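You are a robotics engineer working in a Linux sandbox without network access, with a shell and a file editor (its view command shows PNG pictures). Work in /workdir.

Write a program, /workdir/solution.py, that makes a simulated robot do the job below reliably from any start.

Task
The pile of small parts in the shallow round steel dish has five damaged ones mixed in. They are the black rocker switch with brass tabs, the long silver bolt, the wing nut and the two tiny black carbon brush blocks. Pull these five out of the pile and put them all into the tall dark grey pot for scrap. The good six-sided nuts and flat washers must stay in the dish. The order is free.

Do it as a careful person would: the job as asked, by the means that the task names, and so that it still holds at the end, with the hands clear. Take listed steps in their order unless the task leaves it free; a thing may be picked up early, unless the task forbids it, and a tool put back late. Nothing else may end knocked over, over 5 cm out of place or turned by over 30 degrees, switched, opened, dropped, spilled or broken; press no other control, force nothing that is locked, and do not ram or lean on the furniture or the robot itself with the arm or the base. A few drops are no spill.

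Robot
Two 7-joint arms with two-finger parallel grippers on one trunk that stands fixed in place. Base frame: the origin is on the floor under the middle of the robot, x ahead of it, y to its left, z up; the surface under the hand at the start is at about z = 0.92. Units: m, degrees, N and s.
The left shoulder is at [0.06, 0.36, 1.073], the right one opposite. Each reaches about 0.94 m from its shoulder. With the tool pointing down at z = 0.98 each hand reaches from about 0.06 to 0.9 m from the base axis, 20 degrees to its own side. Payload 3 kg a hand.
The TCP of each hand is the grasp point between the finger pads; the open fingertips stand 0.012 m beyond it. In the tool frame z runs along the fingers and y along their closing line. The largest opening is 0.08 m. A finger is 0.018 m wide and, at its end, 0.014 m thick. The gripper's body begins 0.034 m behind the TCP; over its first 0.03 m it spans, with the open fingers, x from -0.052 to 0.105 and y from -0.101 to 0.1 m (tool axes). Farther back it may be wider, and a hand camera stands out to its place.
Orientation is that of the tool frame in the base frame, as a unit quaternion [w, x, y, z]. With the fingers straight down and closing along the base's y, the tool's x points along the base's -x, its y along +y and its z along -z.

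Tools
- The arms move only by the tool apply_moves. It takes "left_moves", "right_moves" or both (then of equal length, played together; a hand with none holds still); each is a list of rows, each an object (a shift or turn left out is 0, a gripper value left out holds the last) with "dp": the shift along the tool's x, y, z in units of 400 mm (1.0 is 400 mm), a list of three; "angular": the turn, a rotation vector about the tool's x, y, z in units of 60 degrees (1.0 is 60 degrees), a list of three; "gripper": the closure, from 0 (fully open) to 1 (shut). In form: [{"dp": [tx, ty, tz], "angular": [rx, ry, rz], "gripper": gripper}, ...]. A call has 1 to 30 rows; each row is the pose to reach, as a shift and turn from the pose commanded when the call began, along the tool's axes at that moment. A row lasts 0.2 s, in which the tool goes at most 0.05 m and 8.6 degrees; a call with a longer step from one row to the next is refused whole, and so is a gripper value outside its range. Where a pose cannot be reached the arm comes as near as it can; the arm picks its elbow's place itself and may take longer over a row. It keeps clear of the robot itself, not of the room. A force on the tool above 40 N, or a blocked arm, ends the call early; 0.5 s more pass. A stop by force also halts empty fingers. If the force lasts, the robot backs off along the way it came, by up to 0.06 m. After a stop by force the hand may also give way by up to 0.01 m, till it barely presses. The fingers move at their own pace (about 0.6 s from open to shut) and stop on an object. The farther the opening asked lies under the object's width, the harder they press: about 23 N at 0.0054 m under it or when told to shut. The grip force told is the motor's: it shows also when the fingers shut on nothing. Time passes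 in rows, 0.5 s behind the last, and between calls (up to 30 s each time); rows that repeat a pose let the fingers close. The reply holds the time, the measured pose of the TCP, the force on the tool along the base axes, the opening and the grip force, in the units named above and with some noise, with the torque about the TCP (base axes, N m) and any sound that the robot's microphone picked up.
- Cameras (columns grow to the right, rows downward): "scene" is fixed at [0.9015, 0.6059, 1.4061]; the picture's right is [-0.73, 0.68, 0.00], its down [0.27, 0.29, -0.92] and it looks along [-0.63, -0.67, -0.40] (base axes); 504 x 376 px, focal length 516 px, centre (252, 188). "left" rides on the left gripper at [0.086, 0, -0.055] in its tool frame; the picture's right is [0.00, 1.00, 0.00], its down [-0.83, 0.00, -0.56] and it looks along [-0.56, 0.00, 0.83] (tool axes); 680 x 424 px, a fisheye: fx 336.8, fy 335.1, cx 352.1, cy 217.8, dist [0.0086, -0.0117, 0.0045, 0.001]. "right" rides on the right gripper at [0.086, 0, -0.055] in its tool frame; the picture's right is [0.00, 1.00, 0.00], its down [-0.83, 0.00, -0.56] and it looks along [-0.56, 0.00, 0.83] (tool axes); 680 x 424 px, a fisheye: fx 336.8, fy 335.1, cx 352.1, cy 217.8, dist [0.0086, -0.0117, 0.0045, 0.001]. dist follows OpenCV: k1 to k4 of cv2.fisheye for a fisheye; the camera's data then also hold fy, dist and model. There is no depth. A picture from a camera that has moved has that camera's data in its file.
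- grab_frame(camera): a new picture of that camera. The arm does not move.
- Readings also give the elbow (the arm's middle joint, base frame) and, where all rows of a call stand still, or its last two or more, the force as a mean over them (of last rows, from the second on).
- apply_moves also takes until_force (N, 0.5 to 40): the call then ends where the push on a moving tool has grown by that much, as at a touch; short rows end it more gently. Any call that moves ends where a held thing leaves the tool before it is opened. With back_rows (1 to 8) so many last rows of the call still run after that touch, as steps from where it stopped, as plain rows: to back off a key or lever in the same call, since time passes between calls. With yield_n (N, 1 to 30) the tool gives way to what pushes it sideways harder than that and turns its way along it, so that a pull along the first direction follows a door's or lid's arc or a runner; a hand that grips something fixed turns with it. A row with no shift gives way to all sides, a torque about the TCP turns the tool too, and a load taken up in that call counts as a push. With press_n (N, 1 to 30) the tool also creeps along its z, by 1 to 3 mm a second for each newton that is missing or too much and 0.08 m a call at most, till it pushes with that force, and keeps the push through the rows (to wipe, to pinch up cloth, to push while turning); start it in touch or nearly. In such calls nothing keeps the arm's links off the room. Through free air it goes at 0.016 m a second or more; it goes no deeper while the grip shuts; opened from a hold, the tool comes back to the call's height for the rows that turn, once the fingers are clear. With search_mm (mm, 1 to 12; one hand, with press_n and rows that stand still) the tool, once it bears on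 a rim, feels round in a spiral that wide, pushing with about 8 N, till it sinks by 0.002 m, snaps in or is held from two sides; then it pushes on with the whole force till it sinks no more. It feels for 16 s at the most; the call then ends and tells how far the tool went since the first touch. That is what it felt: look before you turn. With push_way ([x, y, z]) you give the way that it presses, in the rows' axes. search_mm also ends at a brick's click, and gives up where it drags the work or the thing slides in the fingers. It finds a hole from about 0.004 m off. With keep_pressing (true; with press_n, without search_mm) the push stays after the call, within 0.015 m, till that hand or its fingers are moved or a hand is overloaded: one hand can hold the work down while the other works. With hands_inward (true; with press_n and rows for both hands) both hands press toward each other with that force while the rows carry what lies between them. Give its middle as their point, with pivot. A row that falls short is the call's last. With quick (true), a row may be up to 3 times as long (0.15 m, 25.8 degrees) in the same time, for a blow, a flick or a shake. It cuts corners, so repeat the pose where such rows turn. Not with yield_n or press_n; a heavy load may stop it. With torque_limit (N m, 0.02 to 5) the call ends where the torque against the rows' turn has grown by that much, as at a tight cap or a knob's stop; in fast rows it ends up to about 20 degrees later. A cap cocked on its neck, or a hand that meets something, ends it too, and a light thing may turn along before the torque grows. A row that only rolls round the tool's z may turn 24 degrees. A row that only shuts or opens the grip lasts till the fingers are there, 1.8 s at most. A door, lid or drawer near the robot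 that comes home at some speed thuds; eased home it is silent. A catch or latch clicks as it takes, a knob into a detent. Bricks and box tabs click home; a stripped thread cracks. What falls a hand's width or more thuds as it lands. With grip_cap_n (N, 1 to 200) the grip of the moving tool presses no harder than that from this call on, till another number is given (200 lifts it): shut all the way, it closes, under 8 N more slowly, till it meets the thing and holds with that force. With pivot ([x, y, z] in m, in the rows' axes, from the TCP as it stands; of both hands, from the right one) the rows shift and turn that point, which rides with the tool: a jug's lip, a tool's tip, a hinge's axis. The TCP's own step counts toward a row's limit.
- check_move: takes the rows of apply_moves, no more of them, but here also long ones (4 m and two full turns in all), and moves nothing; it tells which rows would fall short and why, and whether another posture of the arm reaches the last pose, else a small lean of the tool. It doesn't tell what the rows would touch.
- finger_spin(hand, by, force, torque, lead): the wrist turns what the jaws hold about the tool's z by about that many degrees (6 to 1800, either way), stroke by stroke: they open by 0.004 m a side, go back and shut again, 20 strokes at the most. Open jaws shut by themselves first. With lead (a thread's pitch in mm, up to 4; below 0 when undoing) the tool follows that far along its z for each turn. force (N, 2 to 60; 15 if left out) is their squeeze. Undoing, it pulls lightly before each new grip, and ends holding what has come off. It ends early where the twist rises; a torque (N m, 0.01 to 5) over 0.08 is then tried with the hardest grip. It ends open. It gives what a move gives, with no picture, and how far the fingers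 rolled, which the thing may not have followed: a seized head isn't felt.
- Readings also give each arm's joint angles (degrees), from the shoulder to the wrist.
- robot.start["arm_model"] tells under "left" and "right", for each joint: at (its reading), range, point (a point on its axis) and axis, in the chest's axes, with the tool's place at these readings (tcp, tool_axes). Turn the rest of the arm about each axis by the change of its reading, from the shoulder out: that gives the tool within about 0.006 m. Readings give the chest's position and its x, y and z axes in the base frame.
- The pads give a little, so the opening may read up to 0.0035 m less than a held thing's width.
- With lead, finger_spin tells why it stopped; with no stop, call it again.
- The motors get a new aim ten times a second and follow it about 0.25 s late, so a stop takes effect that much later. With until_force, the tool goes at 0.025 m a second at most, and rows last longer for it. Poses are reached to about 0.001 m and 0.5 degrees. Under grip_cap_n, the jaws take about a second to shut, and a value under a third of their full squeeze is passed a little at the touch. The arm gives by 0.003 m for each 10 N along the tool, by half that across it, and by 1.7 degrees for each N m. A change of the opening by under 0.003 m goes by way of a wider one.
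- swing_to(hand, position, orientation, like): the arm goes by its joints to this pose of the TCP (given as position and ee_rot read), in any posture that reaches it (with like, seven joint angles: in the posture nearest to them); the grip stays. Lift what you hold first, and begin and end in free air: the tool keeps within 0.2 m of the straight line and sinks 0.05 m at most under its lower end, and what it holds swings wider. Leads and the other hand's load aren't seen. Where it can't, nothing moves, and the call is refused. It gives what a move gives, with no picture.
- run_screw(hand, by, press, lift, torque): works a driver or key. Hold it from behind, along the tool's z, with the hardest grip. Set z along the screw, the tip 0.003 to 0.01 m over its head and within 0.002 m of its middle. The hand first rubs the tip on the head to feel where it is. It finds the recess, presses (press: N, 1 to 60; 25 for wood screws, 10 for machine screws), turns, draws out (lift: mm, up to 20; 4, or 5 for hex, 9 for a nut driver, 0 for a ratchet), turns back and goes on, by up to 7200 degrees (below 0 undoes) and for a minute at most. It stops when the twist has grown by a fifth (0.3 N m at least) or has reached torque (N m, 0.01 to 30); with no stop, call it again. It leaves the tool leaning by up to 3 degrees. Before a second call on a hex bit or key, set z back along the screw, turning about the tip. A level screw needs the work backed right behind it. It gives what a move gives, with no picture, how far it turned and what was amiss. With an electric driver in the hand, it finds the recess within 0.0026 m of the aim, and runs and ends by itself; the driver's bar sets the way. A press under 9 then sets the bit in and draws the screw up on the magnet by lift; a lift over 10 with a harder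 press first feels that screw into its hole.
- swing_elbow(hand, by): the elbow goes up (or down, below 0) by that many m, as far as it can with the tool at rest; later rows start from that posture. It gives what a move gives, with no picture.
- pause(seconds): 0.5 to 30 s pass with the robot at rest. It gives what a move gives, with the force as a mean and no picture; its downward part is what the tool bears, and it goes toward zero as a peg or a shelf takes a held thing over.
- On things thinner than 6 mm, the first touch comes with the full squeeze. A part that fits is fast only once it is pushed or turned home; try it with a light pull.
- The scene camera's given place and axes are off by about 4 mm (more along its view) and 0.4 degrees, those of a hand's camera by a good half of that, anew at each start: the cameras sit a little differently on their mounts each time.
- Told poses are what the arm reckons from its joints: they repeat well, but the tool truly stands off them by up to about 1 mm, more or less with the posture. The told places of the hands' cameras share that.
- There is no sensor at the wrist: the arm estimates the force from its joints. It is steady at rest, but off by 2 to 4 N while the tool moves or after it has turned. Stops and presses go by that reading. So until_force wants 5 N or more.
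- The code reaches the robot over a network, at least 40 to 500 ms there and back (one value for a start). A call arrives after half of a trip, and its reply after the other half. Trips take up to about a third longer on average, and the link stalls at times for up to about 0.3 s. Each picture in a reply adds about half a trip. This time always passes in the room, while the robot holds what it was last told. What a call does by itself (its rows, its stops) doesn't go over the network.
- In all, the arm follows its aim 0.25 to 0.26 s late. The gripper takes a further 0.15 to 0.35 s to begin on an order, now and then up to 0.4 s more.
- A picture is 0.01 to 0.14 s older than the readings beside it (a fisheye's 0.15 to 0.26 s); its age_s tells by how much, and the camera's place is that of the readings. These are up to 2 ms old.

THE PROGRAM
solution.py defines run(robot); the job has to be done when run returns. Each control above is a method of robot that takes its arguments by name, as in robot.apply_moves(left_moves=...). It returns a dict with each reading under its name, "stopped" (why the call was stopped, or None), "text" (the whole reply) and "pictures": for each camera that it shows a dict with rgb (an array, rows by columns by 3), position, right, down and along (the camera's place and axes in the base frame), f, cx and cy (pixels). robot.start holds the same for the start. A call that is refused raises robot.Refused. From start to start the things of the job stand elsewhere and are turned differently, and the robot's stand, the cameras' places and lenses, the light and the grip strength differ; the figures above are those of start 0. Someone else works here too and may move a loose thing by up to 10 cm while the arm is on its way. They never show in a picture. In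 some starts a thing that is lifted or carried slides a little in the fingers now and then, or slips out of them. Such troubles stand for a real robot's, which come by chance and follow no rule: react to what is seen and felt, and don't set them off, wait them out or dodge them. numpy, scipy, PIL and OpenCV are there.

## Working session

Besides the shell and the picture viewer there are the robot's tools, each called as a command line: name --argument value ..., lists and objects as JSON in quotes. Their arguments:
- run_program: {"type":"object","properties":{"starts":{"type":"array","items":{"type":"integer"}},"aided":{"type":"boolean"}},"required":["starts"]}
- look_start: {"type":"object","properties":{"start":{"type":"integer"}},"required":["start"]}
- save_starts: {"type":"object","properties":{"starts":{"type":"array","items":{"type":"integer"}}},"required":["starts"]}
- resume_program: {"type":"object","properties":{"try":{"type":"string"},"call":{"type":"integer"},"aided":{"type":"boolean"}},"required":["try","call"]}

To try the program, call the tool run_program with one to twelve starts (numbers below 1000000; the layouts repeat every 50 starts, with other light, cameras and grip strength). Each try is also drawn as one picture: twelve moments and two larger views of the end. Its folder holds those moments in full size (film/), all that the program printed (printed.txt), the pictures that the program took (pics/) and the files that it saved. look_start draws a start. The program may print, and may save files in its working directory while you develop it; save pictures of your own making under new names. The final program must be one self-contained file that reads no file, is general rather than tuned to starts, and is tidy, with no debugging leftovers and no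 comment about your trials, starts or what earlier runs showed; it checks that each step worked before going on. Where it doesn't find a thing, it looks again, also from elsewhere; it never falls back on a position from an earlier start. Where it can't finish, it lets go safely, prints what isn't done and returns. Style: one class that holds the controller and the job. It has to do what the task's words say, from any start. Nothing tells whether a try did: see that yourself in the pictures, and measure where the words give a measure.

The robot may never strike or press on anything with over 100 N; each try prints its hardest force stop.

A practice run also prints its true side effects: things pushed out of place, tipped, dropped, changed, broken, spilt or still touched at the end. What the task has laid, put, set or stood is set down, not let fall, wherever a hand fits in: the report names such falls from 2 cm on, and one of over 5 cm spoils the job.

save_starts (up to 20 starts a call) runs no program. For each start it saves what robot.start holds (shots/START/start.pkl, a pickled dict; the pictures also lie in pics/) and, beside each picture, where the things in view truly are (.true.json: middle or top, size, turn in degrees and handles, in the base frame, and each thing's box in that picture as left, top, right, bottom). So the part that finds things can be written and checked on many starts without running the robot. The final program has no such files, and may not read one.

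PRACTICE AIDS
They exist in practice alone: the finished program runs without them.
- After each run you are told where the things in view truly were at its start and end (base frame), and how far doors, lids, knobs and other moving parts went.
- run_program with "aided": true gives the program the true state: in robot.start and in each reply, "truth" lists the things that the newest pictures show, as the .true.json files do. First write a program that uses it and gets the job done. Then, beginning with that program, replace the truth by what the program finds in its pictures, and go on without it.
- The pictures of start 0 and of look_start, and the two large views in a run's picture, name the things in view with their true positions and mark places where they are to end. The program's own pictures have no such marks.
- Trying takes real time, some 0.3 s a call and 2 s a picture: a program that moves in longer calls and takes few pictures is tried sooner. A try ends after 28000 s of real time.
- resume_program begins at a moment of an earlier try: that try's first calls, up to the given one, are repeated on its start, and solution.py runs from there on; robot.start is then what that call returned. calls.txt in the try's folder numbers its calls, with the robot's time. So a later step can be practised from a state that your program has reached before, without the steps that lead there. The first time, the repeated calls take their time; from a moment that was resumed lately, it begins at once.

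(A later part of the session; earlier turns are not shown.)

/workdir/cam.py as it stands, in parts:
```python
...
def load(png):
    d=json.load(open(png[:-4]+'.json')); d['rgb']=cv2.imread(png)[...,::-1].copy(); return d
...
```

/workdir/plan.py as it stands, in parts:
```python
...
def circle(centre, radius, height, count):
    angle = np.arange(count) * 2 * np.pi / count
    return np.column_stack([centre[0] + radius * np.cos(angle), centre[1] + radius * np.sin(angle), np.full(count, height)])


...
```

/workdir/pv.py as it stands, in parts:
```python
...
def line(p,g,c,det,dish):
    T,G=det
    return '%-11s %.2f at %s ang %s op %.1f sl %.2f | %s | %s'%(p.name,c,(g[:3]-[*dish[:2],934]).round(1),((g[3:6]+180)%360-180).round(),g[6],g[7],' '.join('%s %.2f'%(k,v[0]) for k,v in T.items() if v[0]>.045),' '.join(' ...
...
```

```bash
cd /workdir; cat src/d_job.py src/e_dev.py src/e_run.py
```

```text
class ScrapSorter:
    """Moves the arms, looks through their cameras and does the job."""

    def __init__(self, robot):
        self.robot, self.reading = robot, robot.start
        self.rng = np.random.default_rng(0)
        self.models = [build_model(name, solids, self.rng) for name, solids in shapes().items()]
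        self.hand = 'left'
        self.yaws = dict.fromkeys(SIDES, 0.0)
        self.mounts = {}
        self.dish = self.pot = None
        self.to_do = SCRAP.copy()
        self.pile = []
        self.held = 0.0
        self.failed = []
        self.drops = []

    # ---- Controller ----

    def pose(self):
        """The measured place of the TCP, then yaw, pitch and roll; the yaw counts whole turns too."""
        w, x, y, z = self.reading[self.hand + '_ee_rot']
        angles = Rotation.from_matrix(Rotation.from_quat([x, y, z, w]).as_matrix() @ DOWN).as_euler('ZYX', degrees=True)
        angles[0] += 360 * round((self.yaws[self.hand] - angles[0]) / 360)
        return np.r_[np.array(self.reading[self.hand + '_position']) * 1000, angles]

    def opening(self):
        return self.reading[self.hand + '_opening'] * 1000

    def send(self, rows, **limits):
        """Plays rows and notes the place where a held part is lost. Returns False if the arm was stopped."""
        self.reading = self.robot.apply_moves(**{self.hand + '_moves': rows}, **limits)
        stopped = self.reading['stopped']
        if self.held and stopped:
            self.reading = self.robot.pause(seconds=1)
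        if self.held and self.opening() < max(0.8, self.held / 4):
            self.held = 0.0
            self.drops.append(self.pose()[:2])
        return not stopped

    def move(self, goal, step=40, rest=0, **limits):
        """Goes straight to a pose, by step in each row, and stays for rest rows. Returns whether it got there."""
        start = self.pose()
        count = int(max(np.linalg.norm((goal - start)[:3]) / step, np.abs(goal - start)[3:].sum() / 7.5)) + 1
        path = np.linspace(start, goal, count + 1)[[*range(1, count + 1), *[count] * rest]]
        for leg in np.array_split(path, len(path) // 21 + 1):
            here = self.pose()
            axes = tool_axes(here[3:])
            shifts = (leg[:, :3] - here[:3]) @ axes / 400
            turns = Rotation.from_matrix(axes.T @ tool_axes(leg[:, 3:])).as_rotvec(degrees=True) / 60
            self.yaws[self.hand] = leg[:, 3].mean()
            rows = [{'dp': shift, 'angular': turn} for shift, turn in zip(shifts.tolist(), turns.tolist())]
            if not self.send(rows, **limits) or np.abs(self.pose() - leg[-1]).max() > 6:
                return False
        return True

    def set_fingers(self, opening):
        self.send([{'gripper': float(np.clip(1 - opening / 80, 0, 1))}] * 3)

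    def rise(self, height=None, step=40):
        """Goes straight up, by default till the hand is clear of everything on the bench."""
        here = self.pose()
        height = height or clear_height(here[3:])
        return here[2] > height - 2 or self.move(np.r_[here[:2], height, here[3:]], step)

    def stance(self, point, yaw):
        """The pose at a point that is nearest to this yaw and leans outward no more than the reach needs."""
        easy = easy_yaw(self.hand, point)
        yaw = np.clip(yaw, easy - 140, easy + 140)
        outward = np.radians(yaw - bearing(self.hand, point))
        for lean in range(0, 31, 2):
            angles = [yaw, -lean * np.cos(outward), -lean * np.sin(outward)]
            pose = np.r_[point[:2], max(point[2], clear_height(angles)), angles]
            if spare_reach(self.hand, pose[:3], tool_axes(angles)) > 0:
                break
        return pose

    def travel(self, point, yaw, step=40):
        """Goes over everything to a point and comes to rest; a move that is cut short is taken up once more."""
        self.rise()
        return any(self.move(self.stance(point, yaw), step, rest=2) for _ in range(2))

    def park(self):
        self.travel([300, 420 * SIDES[self.hand], 1280], 0)

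    def choose_hand(self):
        """Changes to the other arm if this one is stretched and that one reaches the dish and the pot better."""
        need = {hand: max(apart(self.dish, shoulder(hand)) + 70, apart(self.pot, shoulder(hand))) for hand in SIDES}
        best = min(need, key=need.get)
        if need[self.hand] > max(780, need[best] + 20):
            self.park()
            self.hand = best

    # ---- Looking ----

    def mount(self):
        return self.mounts.get(self.hand, np.zeros(6))

    def look(self):
        return self.robot.grab_frame(camera=self.hand)['pictures'][self.hand]

    def look_from(self, point, yaw):
        self.travel(point, yaw)
        return self.look()

    def locate(self, name, last=None):
        """Finds the dish or the pot from one lookout after another and makes sure of it from close by."""
        lookouts = [] if last is None else [([*last, 1150], self.pose()[3] + turn) for turn in (0, 90, -90)]
        lookouts += [([x, y * SIDES[self.hand], 1270], 0) for x, y in ((330, 120), (480, 120), (260, 380), (450, -80))]
        for point, yaw in lookouts:
            guess, fit = find_vessel(name, [self.look_from(point, yaw)], self.mount(), [point[0] + 100, point[1]], 380)
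            if fit > 0.22 and apart(guess, shoulder(self.hand)) < 920:
                middle, fit = find_vessel(name, [self.look_from([*guess, 1120], yaw)], self.mount(), guess, 30)
                if fit > 0.27:
                    return middle
        raise RuntimeError(f'the {name} is nowhere to be seen')

    def sight(self, name, near, reach):
        """The middle of the dish or the pot if a picture from here shows it within reach of a place, else None."""
        middle, fit = find_vessel(name, [self.look()], self.mount(), near, reach + 6)
        return middle if fit > 0.2 and apart(middle, near) < reach else None

    def circle_round(self, centre, inset=0):
        """Pictures of a place from six sides; an inset brings the camera nearer to straight above it."""
        yaws = easy_yaw(self.hand, centre) + np.linspace(-130, 130, 6) + self.rng.uniform(-10, 10)
        if abs(yaws[-1] - self.pose()[3]) < abs(yaws[0] - self.pose()[3]):
            yaws = yaws[::-1]
        ahead = np.column_stack([np.cos(np.radians(yaws)), np.sin(np.radians(yaws))])
        return [self.look_from([*(centre + inset * way), TRAVEL], yaw) for way, yaw in zip(ahead, yaws)]

    def recognise(self, pictures, centre, level, radius, earlier=()):
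        views = [make_view(picture, self.mount(), [*centre, level + 6], radius + 20, 0.4) for picture in pictures]
        return find_parts(self.models, views, centre, radius, self.dish, self.to_do, earlier, self.rng)

    def survey_dish(self):
        """Brings the place of the dish and the list of the parts in it up to date."""
        before = self.dish
        for _ in range(4):
            self.choose_hand()
            if self.hand in self.mounts:
                pictures = self.circle_round(self.dish)
            else:
                higher = self.look_from([*self.dish, 1120], 0)
                pictures = self.circle_round(self.dish)
                self.mounts[self.hand] = calibrate([higher, *pictures], self.dish)
            middle, fit = find_vessel('dish', pictures, self.mount(), self.dish, 21)
            if fit > 0.2:
                self.dish = middle
                for part in self.pile:
                    part.place = part.place + [*(middle - before), 0]
                self.pile = self.recognise(pictures, middle, FLOOR, 70, self.pile)
                return
            self.dish = self.locate('dish', self.dish)
        raise RuntimeError('the dish cannot be seen clearly')

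    def survey_bench(self, centre):
        """The parts around a place on the bench; one that lies near the edge of the view is looked at again."""
        parts = self.recognise(self.circle_round(centre), centre, BENCH, 70)
        strays = [part for part in parts if part.kind in self.to_do and self.confidence(part) > 0]
        best = max(strays, key=self.confidence, default=None)
        if best is not None and apart(best.place, centre) > 45:
            parts = self.recognise(self.circle_round(best.place[:2]), best.place[:2], BENCH, 70, parts)
        return parts

    def survey_pot(self):
        """Ticks off the parts that are seen for sure in the pot."""
        self.pot = self.locate('pot', self.pot)
        parts = self.recognise(self.circle_round(self.pot, 45), self.pot, BENCH + 4, POT_BORE)
        self.to_do &= SCRAP - Counter(part.kind for part in parts
                                      if part.score > SURE[part.kind] and apart(part.place, self.pot) < POT_BORE)

    def confidence(self, part):
        """Runs from 0 for the faintest fit to 1 for a sure one, and falls with every vain grip at that place."""
        if part.kind in GOOD or apart(part.place, self.pot) < POT_BORE + 4:
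            return -np.inf
        vain = sum(apart(row, part.place) < part.model.size for row in self.failed)
        return (part.score - LEAST[part.kind]) / (SURE[part.kind] - LEAST[part.kind]) - 0.2 * vain

    # ---- Handling ----

    def pick(self, grip):
        """Takes a part up. Returns its corners in the tool frame, or None if the hand comes up empty."""
        tips, angles, (opening, slant) = grip.row[:3], grip.row[3:6].copy(), grip.row[6:]
        angles[0] += 360 * round((easy_yaw(self.hand, tips) - angles[0]) / 360)
        axes = tool_axes(angles)
        tcp = tips - TIP * axes[:, 2]

        def short_by(distance):
            return np.r_[tcp - distance * axes[:, 2] + min(distance, SLANTED) * slant * axes[:, 1], angles]

        overhead = np.r_[short_by(55)[:2], clear_height(angles), angles]
        self.rise(overhead[2])
        self.set_fingers(opening)
        if self.move(overhead) and self.move(short_by(55), 10, rest=2, until_force=2 * TOUCH):
            if apart(grip.part.place, self.dish) < DISH_RADIUS and self.sight('dish', self.dish, 5) is None:
                return None
            if self.move(short_by(SLANTED), 5, until_force=TOUCH):
                self.move(short_by(0), 2.5, until_force=TOUCH)
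        shortfall = np.linalg.norm(tcp - self.pose()[:3])
        if shortfall < 3:
            self.set_fingers(0)
            if max(1, grip.width - 4) < self.opening() < grip.span + 1.3:
                self.held = self.opening()
                if self.rise(tcp[2] + 25, 5) and self.rise(step=20) and self.held:
                    return (placed(grip.part, grip.part.model.feet) - tcp) @ axes
                if self.held:
                    self.move(short_by(0), 3, until_force=TOUCH)
                    self.held = 0.0
            self.set_fingers(opening)
        self.failed.append(grip.row)
        if self.pose()[2] < short_by(SLANTED)[2]:
            self.move(short_by(SLANTED), 8)
        if shortfall > 15:
            self.pot = self.locate('pot', self.pot)
        return None

    def deliver(self, load):
        """Carries the held part to the pot and lets it go deep inside. Returns whether it got there."""
        opening = self.held + 7
        height = POT_RIM + 16 + max(TIP, load[:, 2].max(), -(load @ tool_axes(self.pose()[3:])[2]).min())
        for attempt in range(5):
            self.rise(height, 20)
            over = self.stance([*self.pot, height], self.pose()[3])
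            offset = plan_release(load, opening, tool_axes(over[3:]))
            over[:2] += offset[:2]
            arrived = self.held and self.move(over, 25, rest=2)
            if not self.held:
                return False
            middle = self.sight('pot', self.pot, 15)
            if middle is None:
                self.pot = self.locate('pot', self.pot)
                continue
            over[:2] += middle - self.pot
            self.pot = middle
            inside = np.r_[over[:2], POT_RIM + offset[2] + 5 * attempt, over[3:]]
            if arrived and self.move(over, 10) and self.move(inside, 5, until_force=TOUCH) and self.held:
                self.held = 0.0
                self.set_fingers(opening)
                self.move(over, 10)
                self.set_fingers(0)
                if self.opening() > 0.8:
                    self.held = self.opening()
                elif self.sight('pot', self.pot, 15) is None:
                    self.drops.append(over[:2])
                    return False
                else:
                    return True
        return False

    def put_back(self):
        """Sets a part that is still held down in the dish."""
        if self.held:
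            self.rise(POT_RIM + 75, 20)
            self.travel([*self.dish, POT_RIM + 75], self.pose()[3], 25)
            here = self.pose()
            self.move(np.r_[here[:2], FLOOR + TIP + 3, here[3:]], 5, until_force=TOUCH)
            self.held = 0.0
            self.set_fingers(self.opening() + 8)
            self.rise()

    # ---- The job ----

    def fetch(self, targets, parts):
        """Takes the target with the safest grip to the pot. Heavy ones go early, lest they land on the switch."""
        grips = [plan_grip(part, parts, self.dish, self.pot, self.hand, self.failed, self.rng) for part in targets]
        grip = min(grips, key=lambda grip: grip.cost - 0.7 * (grip.part.kind in ('bolt', 'wing nut')))
        load = self.pick(grip)
        if load is not None and self.deliver(load):
            self.to_do -= Counter([grip.part.kind])
        elif load is None and apart(grip.part.place, self.dish) > DISH_RADIUS:
            self.drops.append(grip.part.place[:2])
        self.put_back()

    def seek(self):
        """Looks for the next parts to fetch: in the dish, then ever farther around the places where one was lost.

        A faint fit is trusted more, the more places have been searched. Returns the targets and all parts near them.
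        """
        self.survey_dish()
        sure = [part for part in self.pile if part.kind in SCRAP and part.score > SURE[part.kind]]
        if not self.to_do or any(self.confidence(part) > 0.5 for part in sure):
            return sure, self.pile
        spots = [(drop, 0.5) for drop in self.drops[::-1]]
        spots += [(drop + way[:2], 0.8) for drop in self.drops[-1:] for way in turned([(115, 0)], 6)]
        scenes, searched = [self.pile], [self.dish]
        for spot, enough in spots:
            if min(apart(spot, place) for place in searched) < 25:
                continue
            searched.append(spot)
            scenes.append(self.survey_bench(spot))
            if any(self.confidence(part) > enough for scene in scenes for part in scene):
                break
            if len(searched) == 2 and apart(spot, self.pot) < 100:
                self.survey_pot()
                if not self.to_do:
                    return [], self.pile
        found = [(part, scene) for scene in scenes for part in scene if part.kind in self.to_do]
        part, scene = max(found, key=lambda pair: self.confidence(pair[0]), default=(None, []))
        return [part] if part and self.confidence(part) > -1 else [], scene

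    def work(self):
        self.hand = 'right'
        self.park()
        self.hand = 'left'
        self.pot = self.locate('pot')
        self.dish = self.locate('dish')
        empty_looks = 0
        for _ in range(25):
            targets, parts = self.seek()
            if targets:
                self.fetch(targets, parts)
            elif not self.to_do or empty_looks == 2:
                return
            else:
                empty_looks += 1

    def run(self):
        try:
            self.work()
        except (RuntimeError, self.robot.Refused) as trouble:
            print('Giving up:', trouble)
        self.put_back()
        self.park()
        if self.to_do:
            print('Not done; not seen to reach the pot:', ', '.join(self.to_do.elements()))
        else:
            print('Done: the five damaged parts are in the pot.')


import pickle, time
np.set_printoptions(suppress=True, precision=1, linewidth=200)
CFG = dict(__CFG__)
_plan = plan_grip
NOTES = []
def note(*a):
    NOTES.append(' '.join(str(x) for x in a))
    open('notes.txt', 'w').write('\n'.join(NOTES) + '\n')
def plan_grip(part, parts, dish, *a):
    g = _plan(part, parts, dish, *a)
    note('   plan %-8s %.2f at %s ang %s op %.1f sl %.2f w %.1f/%.1f | %s' % (part.kind, g.cost, (g.row[:3] - [*dish, 934]).round(1), ((g.row[3:6] + 180) % 360 - 180).round(), g.row[6], g.row[7], g.width, g.span,
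         ' '.join('%s %.2f' % (k, v[0]) for k, v in g.terms.items() if v[0] > .045)))
    return g
_fv = find_vessel
def find_vessel(name, pictures, mount, near, reach):
    m, f = _fv(name, pictures, mount, near, reach)
    tr = [np.array(t['centre'][:2]) * 1000 for p in pictures for t in p.get('truth', []) if name in t['name']]
    note('   see', name, len(pictures), m.round(1), '%.2f' % f, 'err %s' % (m - tr[-1]).round(1) if tr else '')
    return m, f
TRUE = {'spare switch': 'switch', 'used carbon brush': 'brush', 'worn carbon brush': 'brush', 'bolt': 'bolt', 'wing nut': 'wing nut', 'nut': 'nut', 'washer': 'washer'}
class Spy:
    def __init__(s, robot, dev): s.r = robot; s.d = dev; s.start = robot.start; s.Refused = robot.Refused
    def grab_frame(s, **k): return s.r.grab_frame(**k)
    def pause(s, **k): s.d.calls += 1; return s.r.pause(**k)
    def apply_moves(s, **k):
        r = s.r.apply_moves(**k); s.d.calls += 1
        if r['stopped']:
            note('   STOP call', s.d.calls, 't', r['clock'], r['stopped'][:90], np.array(r[s.d.hand + '_position']) * 1000, 'op', r[s.d.hand + '_opening'])
            s.d.ev.append('slip' if 'left the tool' in r['stopped'] else 'stop')
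        return r
class Dev(ScrapSorter):
    def move(self, goal, *a, **k):
        ok = super().move(goal, *a, **k)
        if not ok: note('   short', (self.pose() - goal).round(1), self.reading[self.hand + '_joint angles'])
        return ok
    def __init__(self, robot):
        super().__init__(Spy(robot, self))
        self.log = []; self.ev = []; self.calls = 0
        self.drng = np.random.default_rng(int(abs(robot.start['left_position'][0] * 1e6 + robot.start['pictures']['scene']['position'][0] * 1e5)))
        self.inject = CFG.get('drops', 0)
    def look(self):
        r = self.robot.grab_frame(camera=self.hand); p = r['pictures'][self.hand]; p['truth'] = r.get('truth', []); self.calls += 1
        return p
    def send(self, rows, **limits):
        return super().send(rows, **limits)
    def recognise(self, pictures, centre, level, radius, *a):
        parts = super().recognise(pictures, centre, level, radius, *a)
        T = []
        for p in pictures[::-1]:
            for t in p['truth']:
                if t['name'] in TRUE and not any(t['name'] == o['name'] and (t['name'] not in GOOD or np.linalg.norm(np.subtract(t['centre'], o['centre'])) < .004) for o in T): T.append(t)
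        o = []; hit = set()
        for p in parts:
            s = '%s%d' % (p.kind[:3], p.score * 100)
            if p.kind in SCRAP: s += str((p.place - [*self.dish, 934]).round().astype(int).tolist()).replace(' ', '')
            if T:
                c = p.place + (p.turn @ [0, 2.3, 0] if p.kind == 'switch' else 0)
                d = [np.linalg.norm((np.array(t['centre']) * 1000 - c) * [1, 1, .5]) if TRUE[t['name']] == p.kind else 99 for t in T]
                if min(d) < 5: hit.add(int(np.argmin(d))); s += '/%.1f' % min(d) if min(d) > 2 else ''
                else: s = 'FALSE:' + s; self.ev.append('F' + p.kind[:3])
            o.append(s)
        for i, t in enumerate(T):
            c = np.array(t['centre']) * 1000
            if i not in hit and apart(c, centre) < radius: o.append('MISS:' + t['name'][:4] + str((c - [*self.dish, 934]).round().astype(int).tolist())); self.ev.append('M' + t['name'][:3])
        note('survey', len(self.log), 'call', self.calls, 't', self.reading['clock'], 'at', (centre - self.dish).round(), ' '.join(o))
        if CFG.get('keep', 1):
            self.log.append(dict(pics=pictures, mount=self.mount(), centre=centre, level=level, radius=radius, dish=self.dish, pot=self.pot, hand=self.hand, truth=T, to_do=dict(self.to_do),
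                                 parts=[(self.models.index(p.model) if 0 else [m is p.model for m in self.models].index(True), p.turn, p.place, p.score) for p in parts]))
            pickle.dump(self.log, open('log.pkl', 'wb'))
        return parts
    def set_fingers(self, opening):
        super().set_fingers(opening)
        if opening == 0 and self.pose()[2] < 975: note('   shut %.1f' % self.opening(), 'at', (self.pose()[:3] + TIP * tool_axes(self.pose()[3:])[:, 2] - [*self.dish, 934]).round(1), 'F', self.reading[self.hand + '_ft_force'])
    def pick(self, grip):
        load = super().pick(grip)
        note('  pick', grip.part.kind, '%.2f' % grip.cost, 'OK %.1f' % self.opening() if load is not None else 'FAILED', 'call', self.calls)
        self.ev.append('%s%s%d' % ('+' if load is not None else '!!', grip.part.kind[:3], grip.cost * 100))
        return load
    def deliver(self, load):
        if self.inject and self.drng.random() < CFG.get('p', .5):
            self.inject -= 1
            p = self.pose(); u = self.pot - p[:2]; L = np.linalg.norm(u)
            q = p.copy(); q[:2] += u / L * min(self.drng.uniform(*CFG.get('far', (0, 60))), L) + self.drng.normal(size=2) * CFG.get('side', 8); q[3] += self.drng.normal() * 15
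            q[2] = max(TRAVEL, POT_RIM + 16 + load[:, 2].max())
            self.rise(q[2]); self.move(self.stance(q[:3], q[3]), 25); self.set_fingers(self.opening() + 15); self.set_fingers(0)
            note('  injected drop at', (q[:2] - self.dish).round()); self.ev.append('DROP')
            return False
        ok = super().deliver(load)
        note('  deliver', ok, 'call', self.calls)
        if not ok: self.ev.append('lost')
        return ok
def run(robot):
    t = time.process_time()
    d = Dev(robot)
    d.run()
    print(' '.join(d.ev), '| clock', d.reading['clock'], 'cpu %.0f' % (time.process_time() - t))
def run(robot):
    ScrapSorter(robot).run()
```

```bash
cd /workdir; for s in 1 4 9 11 20 22 27 33 36 47 48; do echo "== $s"; grep -n -B3 -A4 "STOP" runs/018_start$s/notes.txt | grep -v "see " | cut -c1-230 | head -12; grep -A3 "plan bolt" runs/018_start$s/notes.txt | grep -B3 "pick bolt" | cut -c1-200| tail -4; done
```

```text
== 1
22-   plan bolt     0.84 at [41.  -2.4  5.1] ang [-91.  -4.   1.] op 15.0 sl 0.33 w 9.2/9.3 | hold 0.16 entry 0.29 push 0.15 ground 0.15
23-   plan brush    0.88 at [-39.7 -23.   10. ] ang [180.  -6.   7.] op 13.2 sl -0.01 w 3.4/7.2 | hold 0.37 fit 0.36 others 0.05
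25:   STOP call 60 t 146.1 stopped in row 11 (left hand): the force on the tool changed by as much as was asked; the  [562.5 -51.  957.5] op 0.015
26-   short [ 1.3  0.3  6.2 -0.1 -0.   0.4] [-96.5, -33.6, 128.6, 104.1, 35.5, 55.3, -74.2]
27-  pick bolt 0.84 FAILED call 61
29-survey 2 call 74 t 170.5 at [0. 0.] swi43[-16,-30,7] was78 was70 was62 bru39[-28,33,8] nut52 nut50 bol38[48,2,7] nut46 bru28[-34,-27,7]
== 4
33-   plan bolt     1.06 at [42.1  1.8  7.9] ang [-94.  17.   4.] op 15.4 sl 0.24 w 9.2/10.3 | hold 0.32 entry 0.21 fit 0.12 push 0.14 others 0.05 ground 0.14 lean 0.08
34-   plan brush    0.88 at [-40.  -23.    9.6] ang [-180.   -7.    6.] op 12.9 sl 0.08 w 3.4/7.2 | hold 0.36 fit 0.36
36:   STOP call 92 t 201.7 stopped in row 11 (left hand): the force on the tool changed by as much as was asked; the  [512.2 -53.1 960. ] op 0.015
37-   short [ 0.8 -1.6  6.4  0.  -0.2  0.4] [13.1, 27.4, 38.3, 103.0, -34.3, 68.7, -28.7]
38-  pick bolt 1.06 FAILED call 93
40-survey 3 call 107 t 224.5 at [0. 0.] swi45[-16,-30,7] was76 was71 was63 nut53 nut52 bol37[47,3,7] nut45 bru28[-34,-27,7]
== 9
22-   plan brush    0.82 at [-40.1 -22.8  10.5] ang [-0.  8. -4.] op 12.9 sl 0.00 w 3.4/6.7 | hold 0.37 fit 0.32
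23-   plan bolt     0.75 at [41.4 -1.8  4.8] ang [-92.  -2.   2.] op 14.3 sl 0.36 w 9.2/9.4 | hold 0.14 entry 0.22 push 0.14 ground 0.14
25:   STOP call 60 t 124.8 stopped in row 5 (left hand): the force on the tool changed by as much as was asked; the c [570.4 -51.7 974.4] op 0.0141
26-   short [ 8.3  0.1 23.3  0.1  0.1  0.5] [18.9, 24.3, 22.4, 102.6, -11.7, 52.7, -45.4]
29-  pick bolt 0.75 FAILED call 66
   plan bolt     0.97 at [41.9 -8.1  8. ] ang [-90. -19.   3.] op 14.9 sl 0.29 w 9.2/9.9 | hold 0.31 entry 0.18 fit 0.07 push 0.12 ground 0.12 lean 0.10
   see dish 1 [521.6 -49.8] 0.39 err [1.6 0.2]
   shut 8.4 at [41.3 -7.8  8.9] F [1.6, -1.1, 2.0]
  pick bolt 0.97 OK 8.4 call 120
== 11
== 20
== 22
33-   plan bolt     0.90 at [41.7 -0.7  5.1] ang [-92.   1.   5.] op 15.2 sl 0.27 w 9.2/9.7 | hold 0.22 entry 0.25 fit 0.06 push 0.14 ground 0.16
34-   plan brush    0.85 at [-39.8 -22.9   9.9] ang [-180.   -8.    4.] op 12.9 sl 0.00 w 3.4/7.1 | hold 0.36 fit 0.35
36:   STOP call 92 t 192.3 stopped in row 11 (left hand): the force on the tool changed by as much as was asked; the  [511.8 -51.6 957.8] op 0.0152
37-   short [ 0.8 -0.4  6.5 -0.  -0.2 -0.1] [-87.8, -26.1, 127.5, 114.3, 22.4, 47.7, -63.2]
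38-  pick bolt 0.90 FAILED call 93
40-survey 3 call 106 t 213.5 at [0. 0.] swi46[-16,-30,7] was77 was70 was63 nut56 nut54 bol42[48,2,7] nut48 bru26[-34,-27,7]
== 27
22-   plan bolt     0.69 at [40.8 -2.3  4.4] ang [-92.  -4.  -2.] op 14.2 sl 0.27 w 9.2/9.3 | hold 0.08 entry 0.23 push 0.15 ground 0.14
23-   plan brush    0.83 at [-39.9 -23.   10.5] ang [180.  -9.   5.] op 13.7 sl 0.00 w 3.4/6.6 | hold 0.37 fit 0.31
25:   STOP call 60 t 118.1 stopped in row 10 (left hand): the force on the tool changed by as much as was asked; the  [514.  -52.8 959. ] op 0.0138
26-   short [ 2.1 -0.5  8.4  0.  -0.4  0.3] [-5.2, 26.9, 50.5, 111.5, -20.5, 51.5, -36.7]
27-  pick bolt 0.69 FAILED call 61
29-survey 2 call 74 t 137.9 at [0. 0.] swi42[-15,-30,7] was78 was65 was60 bru38[-28,33,8] nut53 nut50 bol37[47,2,7] nut46 bru20[-34,-27,7]
   plan bolt     0.79 at [42.4  1.3  5.7] ang [-91.   4.   4.] op 13.3 sl 0.40 w 9.2/9.2 | hold 0.17 entry 0.18 push 0.12 ground 0.12 lean 0.05 tried 0.09
   see dish 1 [472.9 -50.6] 0.66 err [ 0.9 -1.6]
   shut 8.3 at [42.1  1.3  6.2] F [0.3, 1.3, 3.2]
  pick bolt 0.79 OK 8.3 call 83
== 33
32-   plan bolt     0.80 at [40.7 -1.8  4.6] ang [-92.  -0.   1.] op 15.5 sl 0.34 w 9.2/9.7 | hold 0.10 entry 0.26 fit 0.06 push 0.17 ground 0.15
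33-   plan brush    0.85 at [-39.9 -22.9  10.5] ang [180.  -8.   5.] op 13.1 sl 0.01 w 3.4/7.1 | hold 0.36 fit 0.35 others 0.05
35:   STOP call 84 t 181.9 stopped in row 6 (left hand): the force on the tool changed by as much as was asked; the c [518.4  -2.9 973.6] op 0.0159
36-   short [ 7.4 -0.4 22.7 -0.1 -0.1  0.9] [17.6, 12.7, 21.6, 118.7, -7.0, 48.0, -49.1]
39-  pick bolt 0.80 FAILED call 90
== 36
22-   plan bolt     0.83 at [41.3 -1.8  4.5] ang [-92.  -0.   2.] op 14.5 sl 0.36 w 9.2/9.7 | hold 0.12 entry 0.26 fit 0.06 push 0.16 ground 0.15
23-   plan brush    0.81 at [-39.7 -22.9  10.7] ang [-180.   -7.    4.] op 12.9 sl -0.00 w 3.4/6.7 | hold 0.37 fit 0.32
25:   STOP call 60 t 144.3 stopped in row 11 (left hand): the force on the tool changed by as much as was asked; the  [ 512.2 -101.8  958.1] op 0.0141
26-   short [ 1.3 -0.2  7.3 -0.4 -0.2  0.2] [2.9, 32.3, 48.9, 104.0, -30.8, 55.3, -27.8]
27-  pick bolt 0.83 FAILED call 61
29-survey 2 call 74 t 168.9 at [0. 0.] swi47[-16,-30,7] was76 was71 was64 nut55 bru38[-28,33,8] nut50 bol36[48,2,7] bru29[-34,-27,7] nut45
== 47
22-   plan bolt     0.89 at [41.6 -2.2  5. ] ang [-91.  -3.   0.] op 13.8 sl 0.32 w 9.2/9.5 | hold 0.13 entry 0.34 push 0.16 ground 0.16
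23-   plan brush    0.84 at [-40.5 -23.2  10.8] ang [-180.  -11.    7.] op 13.5 sl 0.00 w 3.4/6.8 | hold 0.39 fit 0.32
25:   STOP call 60 t 134.2 stopped in row 4 (left hand): the force on the tool changed by as much as was asked; the c [520.3  -1.5 974.5] op 0.014
26-   short [ 7.9  0.8 23.2 -0.1  0.1  0.4] [3.2, 14.1, 35.7, 119.1, -8.6, 47.2, -47.9]
29-  pick bolt 0.89 FAILED call 66
== 48
22-   plan bolt     0.86 at [41.4 -2.5  5. ] ang [-91.  -4.   2.] op 14.5 sl 0.35 w 9.2/9.3 | hold 0.15 entry 0.28 push 0.15 ground 0.17
23-   plan brush    0.84 at [-40.2 -23.2  10.8] ang [-180.   -9.    5.] op 13.5 sl 0.01 w 3.4/6.7 | hold 0.38 fit 0.32
25:   STOP call 60 t 138.1 stopped in row 11 (left hand): the force on the tool changed by as much as was asked; the  [512.8  -0.9 957.3] op 0.0139
26-   short [1.3 0.3 6.1 0.3 0.1 0.4] [6.8, 13.4, 31.9, 122.9, -7.3, 41.5, -47.6]
27-  pick bolt 0.86 FAILED call 61
29-survey 2 call 74 t 160.8 at [0. 0.] swi48[-16,-30,7] was79 was68 was59 bru41[-28,33,8] nut54 nut52 bol39[48,2,7] nut45 bru26[-34,-27,7]
```

```bash
cd /workdir; cat t5.py; python3 -c "
import numpy as np
np.set_printoptions(suppress=True,precision=0,linewidth=200)
L=np.load('layouts.npy');print(L.shape);print(L[:3]*1000 if abs(L).max()<5 else L[:3])"; ls shots | wc -l; ls shots/0; python3 -c "
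import json,glob
d=json.load(open(glob.glob('/workdir/shots/0/*scene*.true.json')[0])) if glob.glob('/workdir/shots/0/*scene*.true.json') else None
print(json.dumps(d)[:1500])"; ls pics | head; ls data | head -60 | tr '\n' ' '
```

```text
import work as W, pickle, glob, time, numpy as np, sys
from work import *
np.set_printoptions(suppress=True,precision=2,linewidth=200); cv2.setNumThreads(1)
rng=np.random.default_rng(0); t=time.time()
M=[build_model(k,s,rng) for k,s in shapes().items()]; print(time.time()-t)
D=pickle.load(open('data/012_13_0s0.pkl','rb'))
d0=np.array([t for t in D['truth'] if 'dish' in t['name']][0]['centre'][:2])*1000
print(calibrate(D['pics'],d0),D['mount'])
dish,fit=find_vessel('dish',D['pics'],D['mount'],d0+[5,8],21); print(dish-d0,fit)
t=time.time()
views=[make_view(p,D['mount'],[*dish,940],90,.4) for p in D['pics']]
P=find_parts(M,views,dish,70,dish,SCRAP,[],rng); print(time.time()-t,[(p.kind,round(float(p.score),2)) for p in P])
for p in P:
    if p.kind in SCRAP:
        t=time.time(); g=plan_grip(p,P,dish,dish+[0,300],'left',[],rng); print(p.kind,round(time.time()-t,1),g.cost,g.row-[*dish,934,0,0,0,0,0])
        A=tool_axes(g.row[3:6]); load=(placed(p,p.model.feet)-g.row[:3]+TIP*A[:,2])@A; print(plan_release(load,g.width+6,tool_axes([0,0,0])))
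(38, 9)
[[ 0.  1. -0.  1.  0.  1.  1.  1.  1.]
 [ 1.  1. -0.  0.  0.  1.  0.  1.  1.]
 [ 2.  0. -0.  0.  0.  1.  0.  1.  1.]]
50
pics
start.pkl
null
009_12_0s0.pkl 009_12_1odd.pkl 009_1_0s0.pkl 009_1_1odd.pkl 009_2_0s0.pkl 009_3_0s0.pkl 009_3_1odd.pkl 009_5_0s0.pkl 009_5_1odd.pkl 009_6_0s0.pkl 009_6_1odd.pkl 009_8_0s0.pkl 009_8_1odd.pkl 009_8_2odd.pkl 009_8_3odd.pkl 009_8_4odd.pkl 009_8_5odd.pkl 012_13_0s0.pkl 012_13_1s1.pkl 012_13_2s2.pkl 012_13_3s3.pkl 012_13_4s4.pkl 012_14_0s0.pkl 012_14_1s1.pkl 012_14_2s2.pkl 012_14_3s3.pkl 012_14_4s4.pkl 012_15_0s0.pkl 012_15_1s1.pkl 012_15_2s2.pkl 012_15_3s3.pkl 012_15_4s4.pkl 012_16_0s0.pkl 012_16_1s1.pkl 012_16_2s2.pkl 012_16_3s3.pkl 012_16_4s4.pkl 012_17_0s0.pkl 012_17_1s1.pkl 012_17_2s2.pkl 012_17_3s3.pkl 012_17_4s4.pkl 012_18_0s0.pkl 012_18_1s1.pkl 012_18_2s2.pkl 012_18_3s3.pkl 012_18_4s4.pkl 013_19_0s0.pkl 013_19_1bench1.pkl 013_19_2bench4.pkl 013_21_0s0.pkl 013_21_1bench1.pkl 013_21_2bench4.pkl 013_22_0s0.pkl 013_22_1bench1.pkl 013_22_2bench4.pkl 
```

```bash
cd /workdir; ls shots/0/pics; python3 - <<'E'
import json,glob,numpy as np
import matplotlib
E
python3 - <<'E'
import json,glob,numpy as np,cv2
img=np.full((900,1500,3),255,np.uint8)
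def P(x,y): return (int(750-y*1.0),int(1000-x*1.0))
names={}
for s in range(50):
    T={}
    for f in glob.glob(f'/workdir/shots/{s}/pics/*.true.json'):
        d=json.load(open(f))
        d=d if isinstance(d,list) else d.get('things',d)
        for t in d: T[t['name']]=t
    for k in T: names[k]=names.get(k,0)+1
    dish=[t for k,t in T.items() if 'dish' in k]; pot=[t for k,t in T.items() if 'pot' in k]
    if dish and pot:
        a=np.array(dish[0]['centre'])*1000;b=np.array(pot[0]['centre'])*1000
        cv2.circle(img,P(*a[:2]),75,(200,200,200));cv2.circle(img,P(*b[:2]),48,(0,0,200));cv2.line(img,P(*a[:2]),P(*b[:2]),(0,150,0));cv2.putText(img,str(s),P(*b[:2]),0,.5,(0,0,0))
    else: print(s,list(T))
for x in range(200,1000,100): cv2.putText(img,str(x),P(x,700),0,.5,(0,0,0))
for y in range(-600,700,100): cv2.putText(img,str(y),P(150,y),0,.5,(0,0,0))
cv2.imwrite('/workdir/v/lay.png',img);print(names)
E
```

```text
000_left.json
000_left.png
000_left.true.json
000_right.json
000_right.png
000_right.true.json
000_scene.json
000_scene.png
000_scene.true.json
3 ['spare switch', 'steel quench pot', 'bolt', 'worn carbon brush', 'used carbon brush', 'wing nut', 'top right small parts cabinet drawer', 'dusting brush', 'nut', 'spare switch rocker', 'steel flat bar', 'washer']
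12 ['spare switch', 'steel quench pot', 'bolt', 'worn carbon brush', 'used carbon brush', 'wing nut', 'pin spanner', 'grinder plug', 'washer', 'nut', 'spare switch rocker', 'combination pliers handle']
16 ['spare switch', 'steel quench pot', 'bolt', 'worn carbon brush', 'used carbon brush', 'wing nut', 'grinder plug', 'combination pliers handle', 'combination pliers', 'pin spanner', 'insulating tape', 'diagonal pliers', 'nut', 'spare switch rocker', 'washer']
22 ['spare switch', 'steel quench pot', 'bolt', 'worn carbon brush', 'used carbon brush', 'wing nut', 'dusting brush', 'pin spanner', 'grinder plug', 'washer', 'steel flat bar', 'flat screwdriver', 'combination pliers handle', 'nut', 'combination pliers']
24 ['spare switch', 'steel quench pot', 'bolt', 'worn carbon brush', 'used carbon brush', 'wing nut', 'grinder plug', 'pin spanner', 'combination pliers handle', 'combination pliers', 'washer', 'dusting brush', 'nut', 'flat screwdriver']
26 ['spare switch', 'steel quench pot', 'bolt', 'worn carbon brush', 'used carbon brush', 'wing nut', 'flat screwdriver', 'dusting brush', 'grinder plug', 'nut', 'spare switch rocker', 'washer', 'combination pliers handle', 'pin spanner', 'brush box flap']
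28 ['spare switch', 'steel quench pot', 'bolt', 'worn carbon brush', 'used carbon brush', 'wing nut', 'flat screwdriver', 'dusting brush', 'nut', 'washer', 'spare switch rocker', 'brush box flap', 'blue lead', 'carbon brush box']
35 ['spare switch', 'steel quench pot', 'bolt', 'worn carbon brush', 'used carbon brush', 'wing nut', 'dusting brush', 'flat screwdriver', 'grinder plug', 'nut', 'spare switch rocker', 'pin spanner', 'washer', 'steel flat bar', 'combination pliers handle']
40 ['spare switch', 'steel quench pot', 'bolt', 'worn carbon brush', 'used carbon brush', 'wing nut', 'flat screwdriver', 'nut', 'dusting brush', 'washer', 'spare switch rocker', 'brush box flap', 'carbon brush box', 'blue lead']
41 ['spare switch', 'steel quench pot', 'bolt', 'worn carbon brush', 'used carbon brush', 'wing nut', 'flat screwdriver', 'dusting brush', 'nut', 'brush box flap', 'blue lead', 'tape measure', 'washer', 'carbon brush box', 'spare switch rocker', 'grinder plug']
45 ['spare switch', 'steel quench pot', 'bolt', 'worn carbon brush', 'used carbon brush', 'wing nut', 'dusting brush', 'nut', 'spare switch rocker', 'steel flat bar', 'flat screwdriver', 'washer', 'top right small parts cabinet drawer']
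46 ['spare switch', 'steel quench pot', 'bolt', 'worn carbon brush', 'used carbon brush', 'wing nut', 'grinder plug', 'combination pliers handle', 'pin spanner', 'combination pliers', 'insulating tape', 'nut', 'flat screwdriver', 'diagonal pliers', 'spare switch rocker', 'washer']
{'spare switch': 50, 'steel quench pot': 50, 'bolt': 50, 'worn carbon brush': 50, 'used carbon brush': 50, 'wing nut': 50, 'nut': 50, 'washer': 50, 'steel parts dish': 38, 'dusting brush': 32, 'top right small parts cabinet drawer': 4, 'steel flat bar': 9, 'spare switch rocker': 44, 'pin spanner': 27, 'grinder plug': 25, 'combination pliers handle': 16, 'combination pliers': 7, 'insulating tape': 3, 'flat screwdriver': 27, 'brush box flap': 5, 'diagonal pliers': 2, 'blue lead': 3, 'carbon brush box': 3, 'tape measure': 1}Traceback (most recent call last):
  File "<stdin>", line 2, in <module>
ModuleNotFoundError: No module named 'matplotlib'
```

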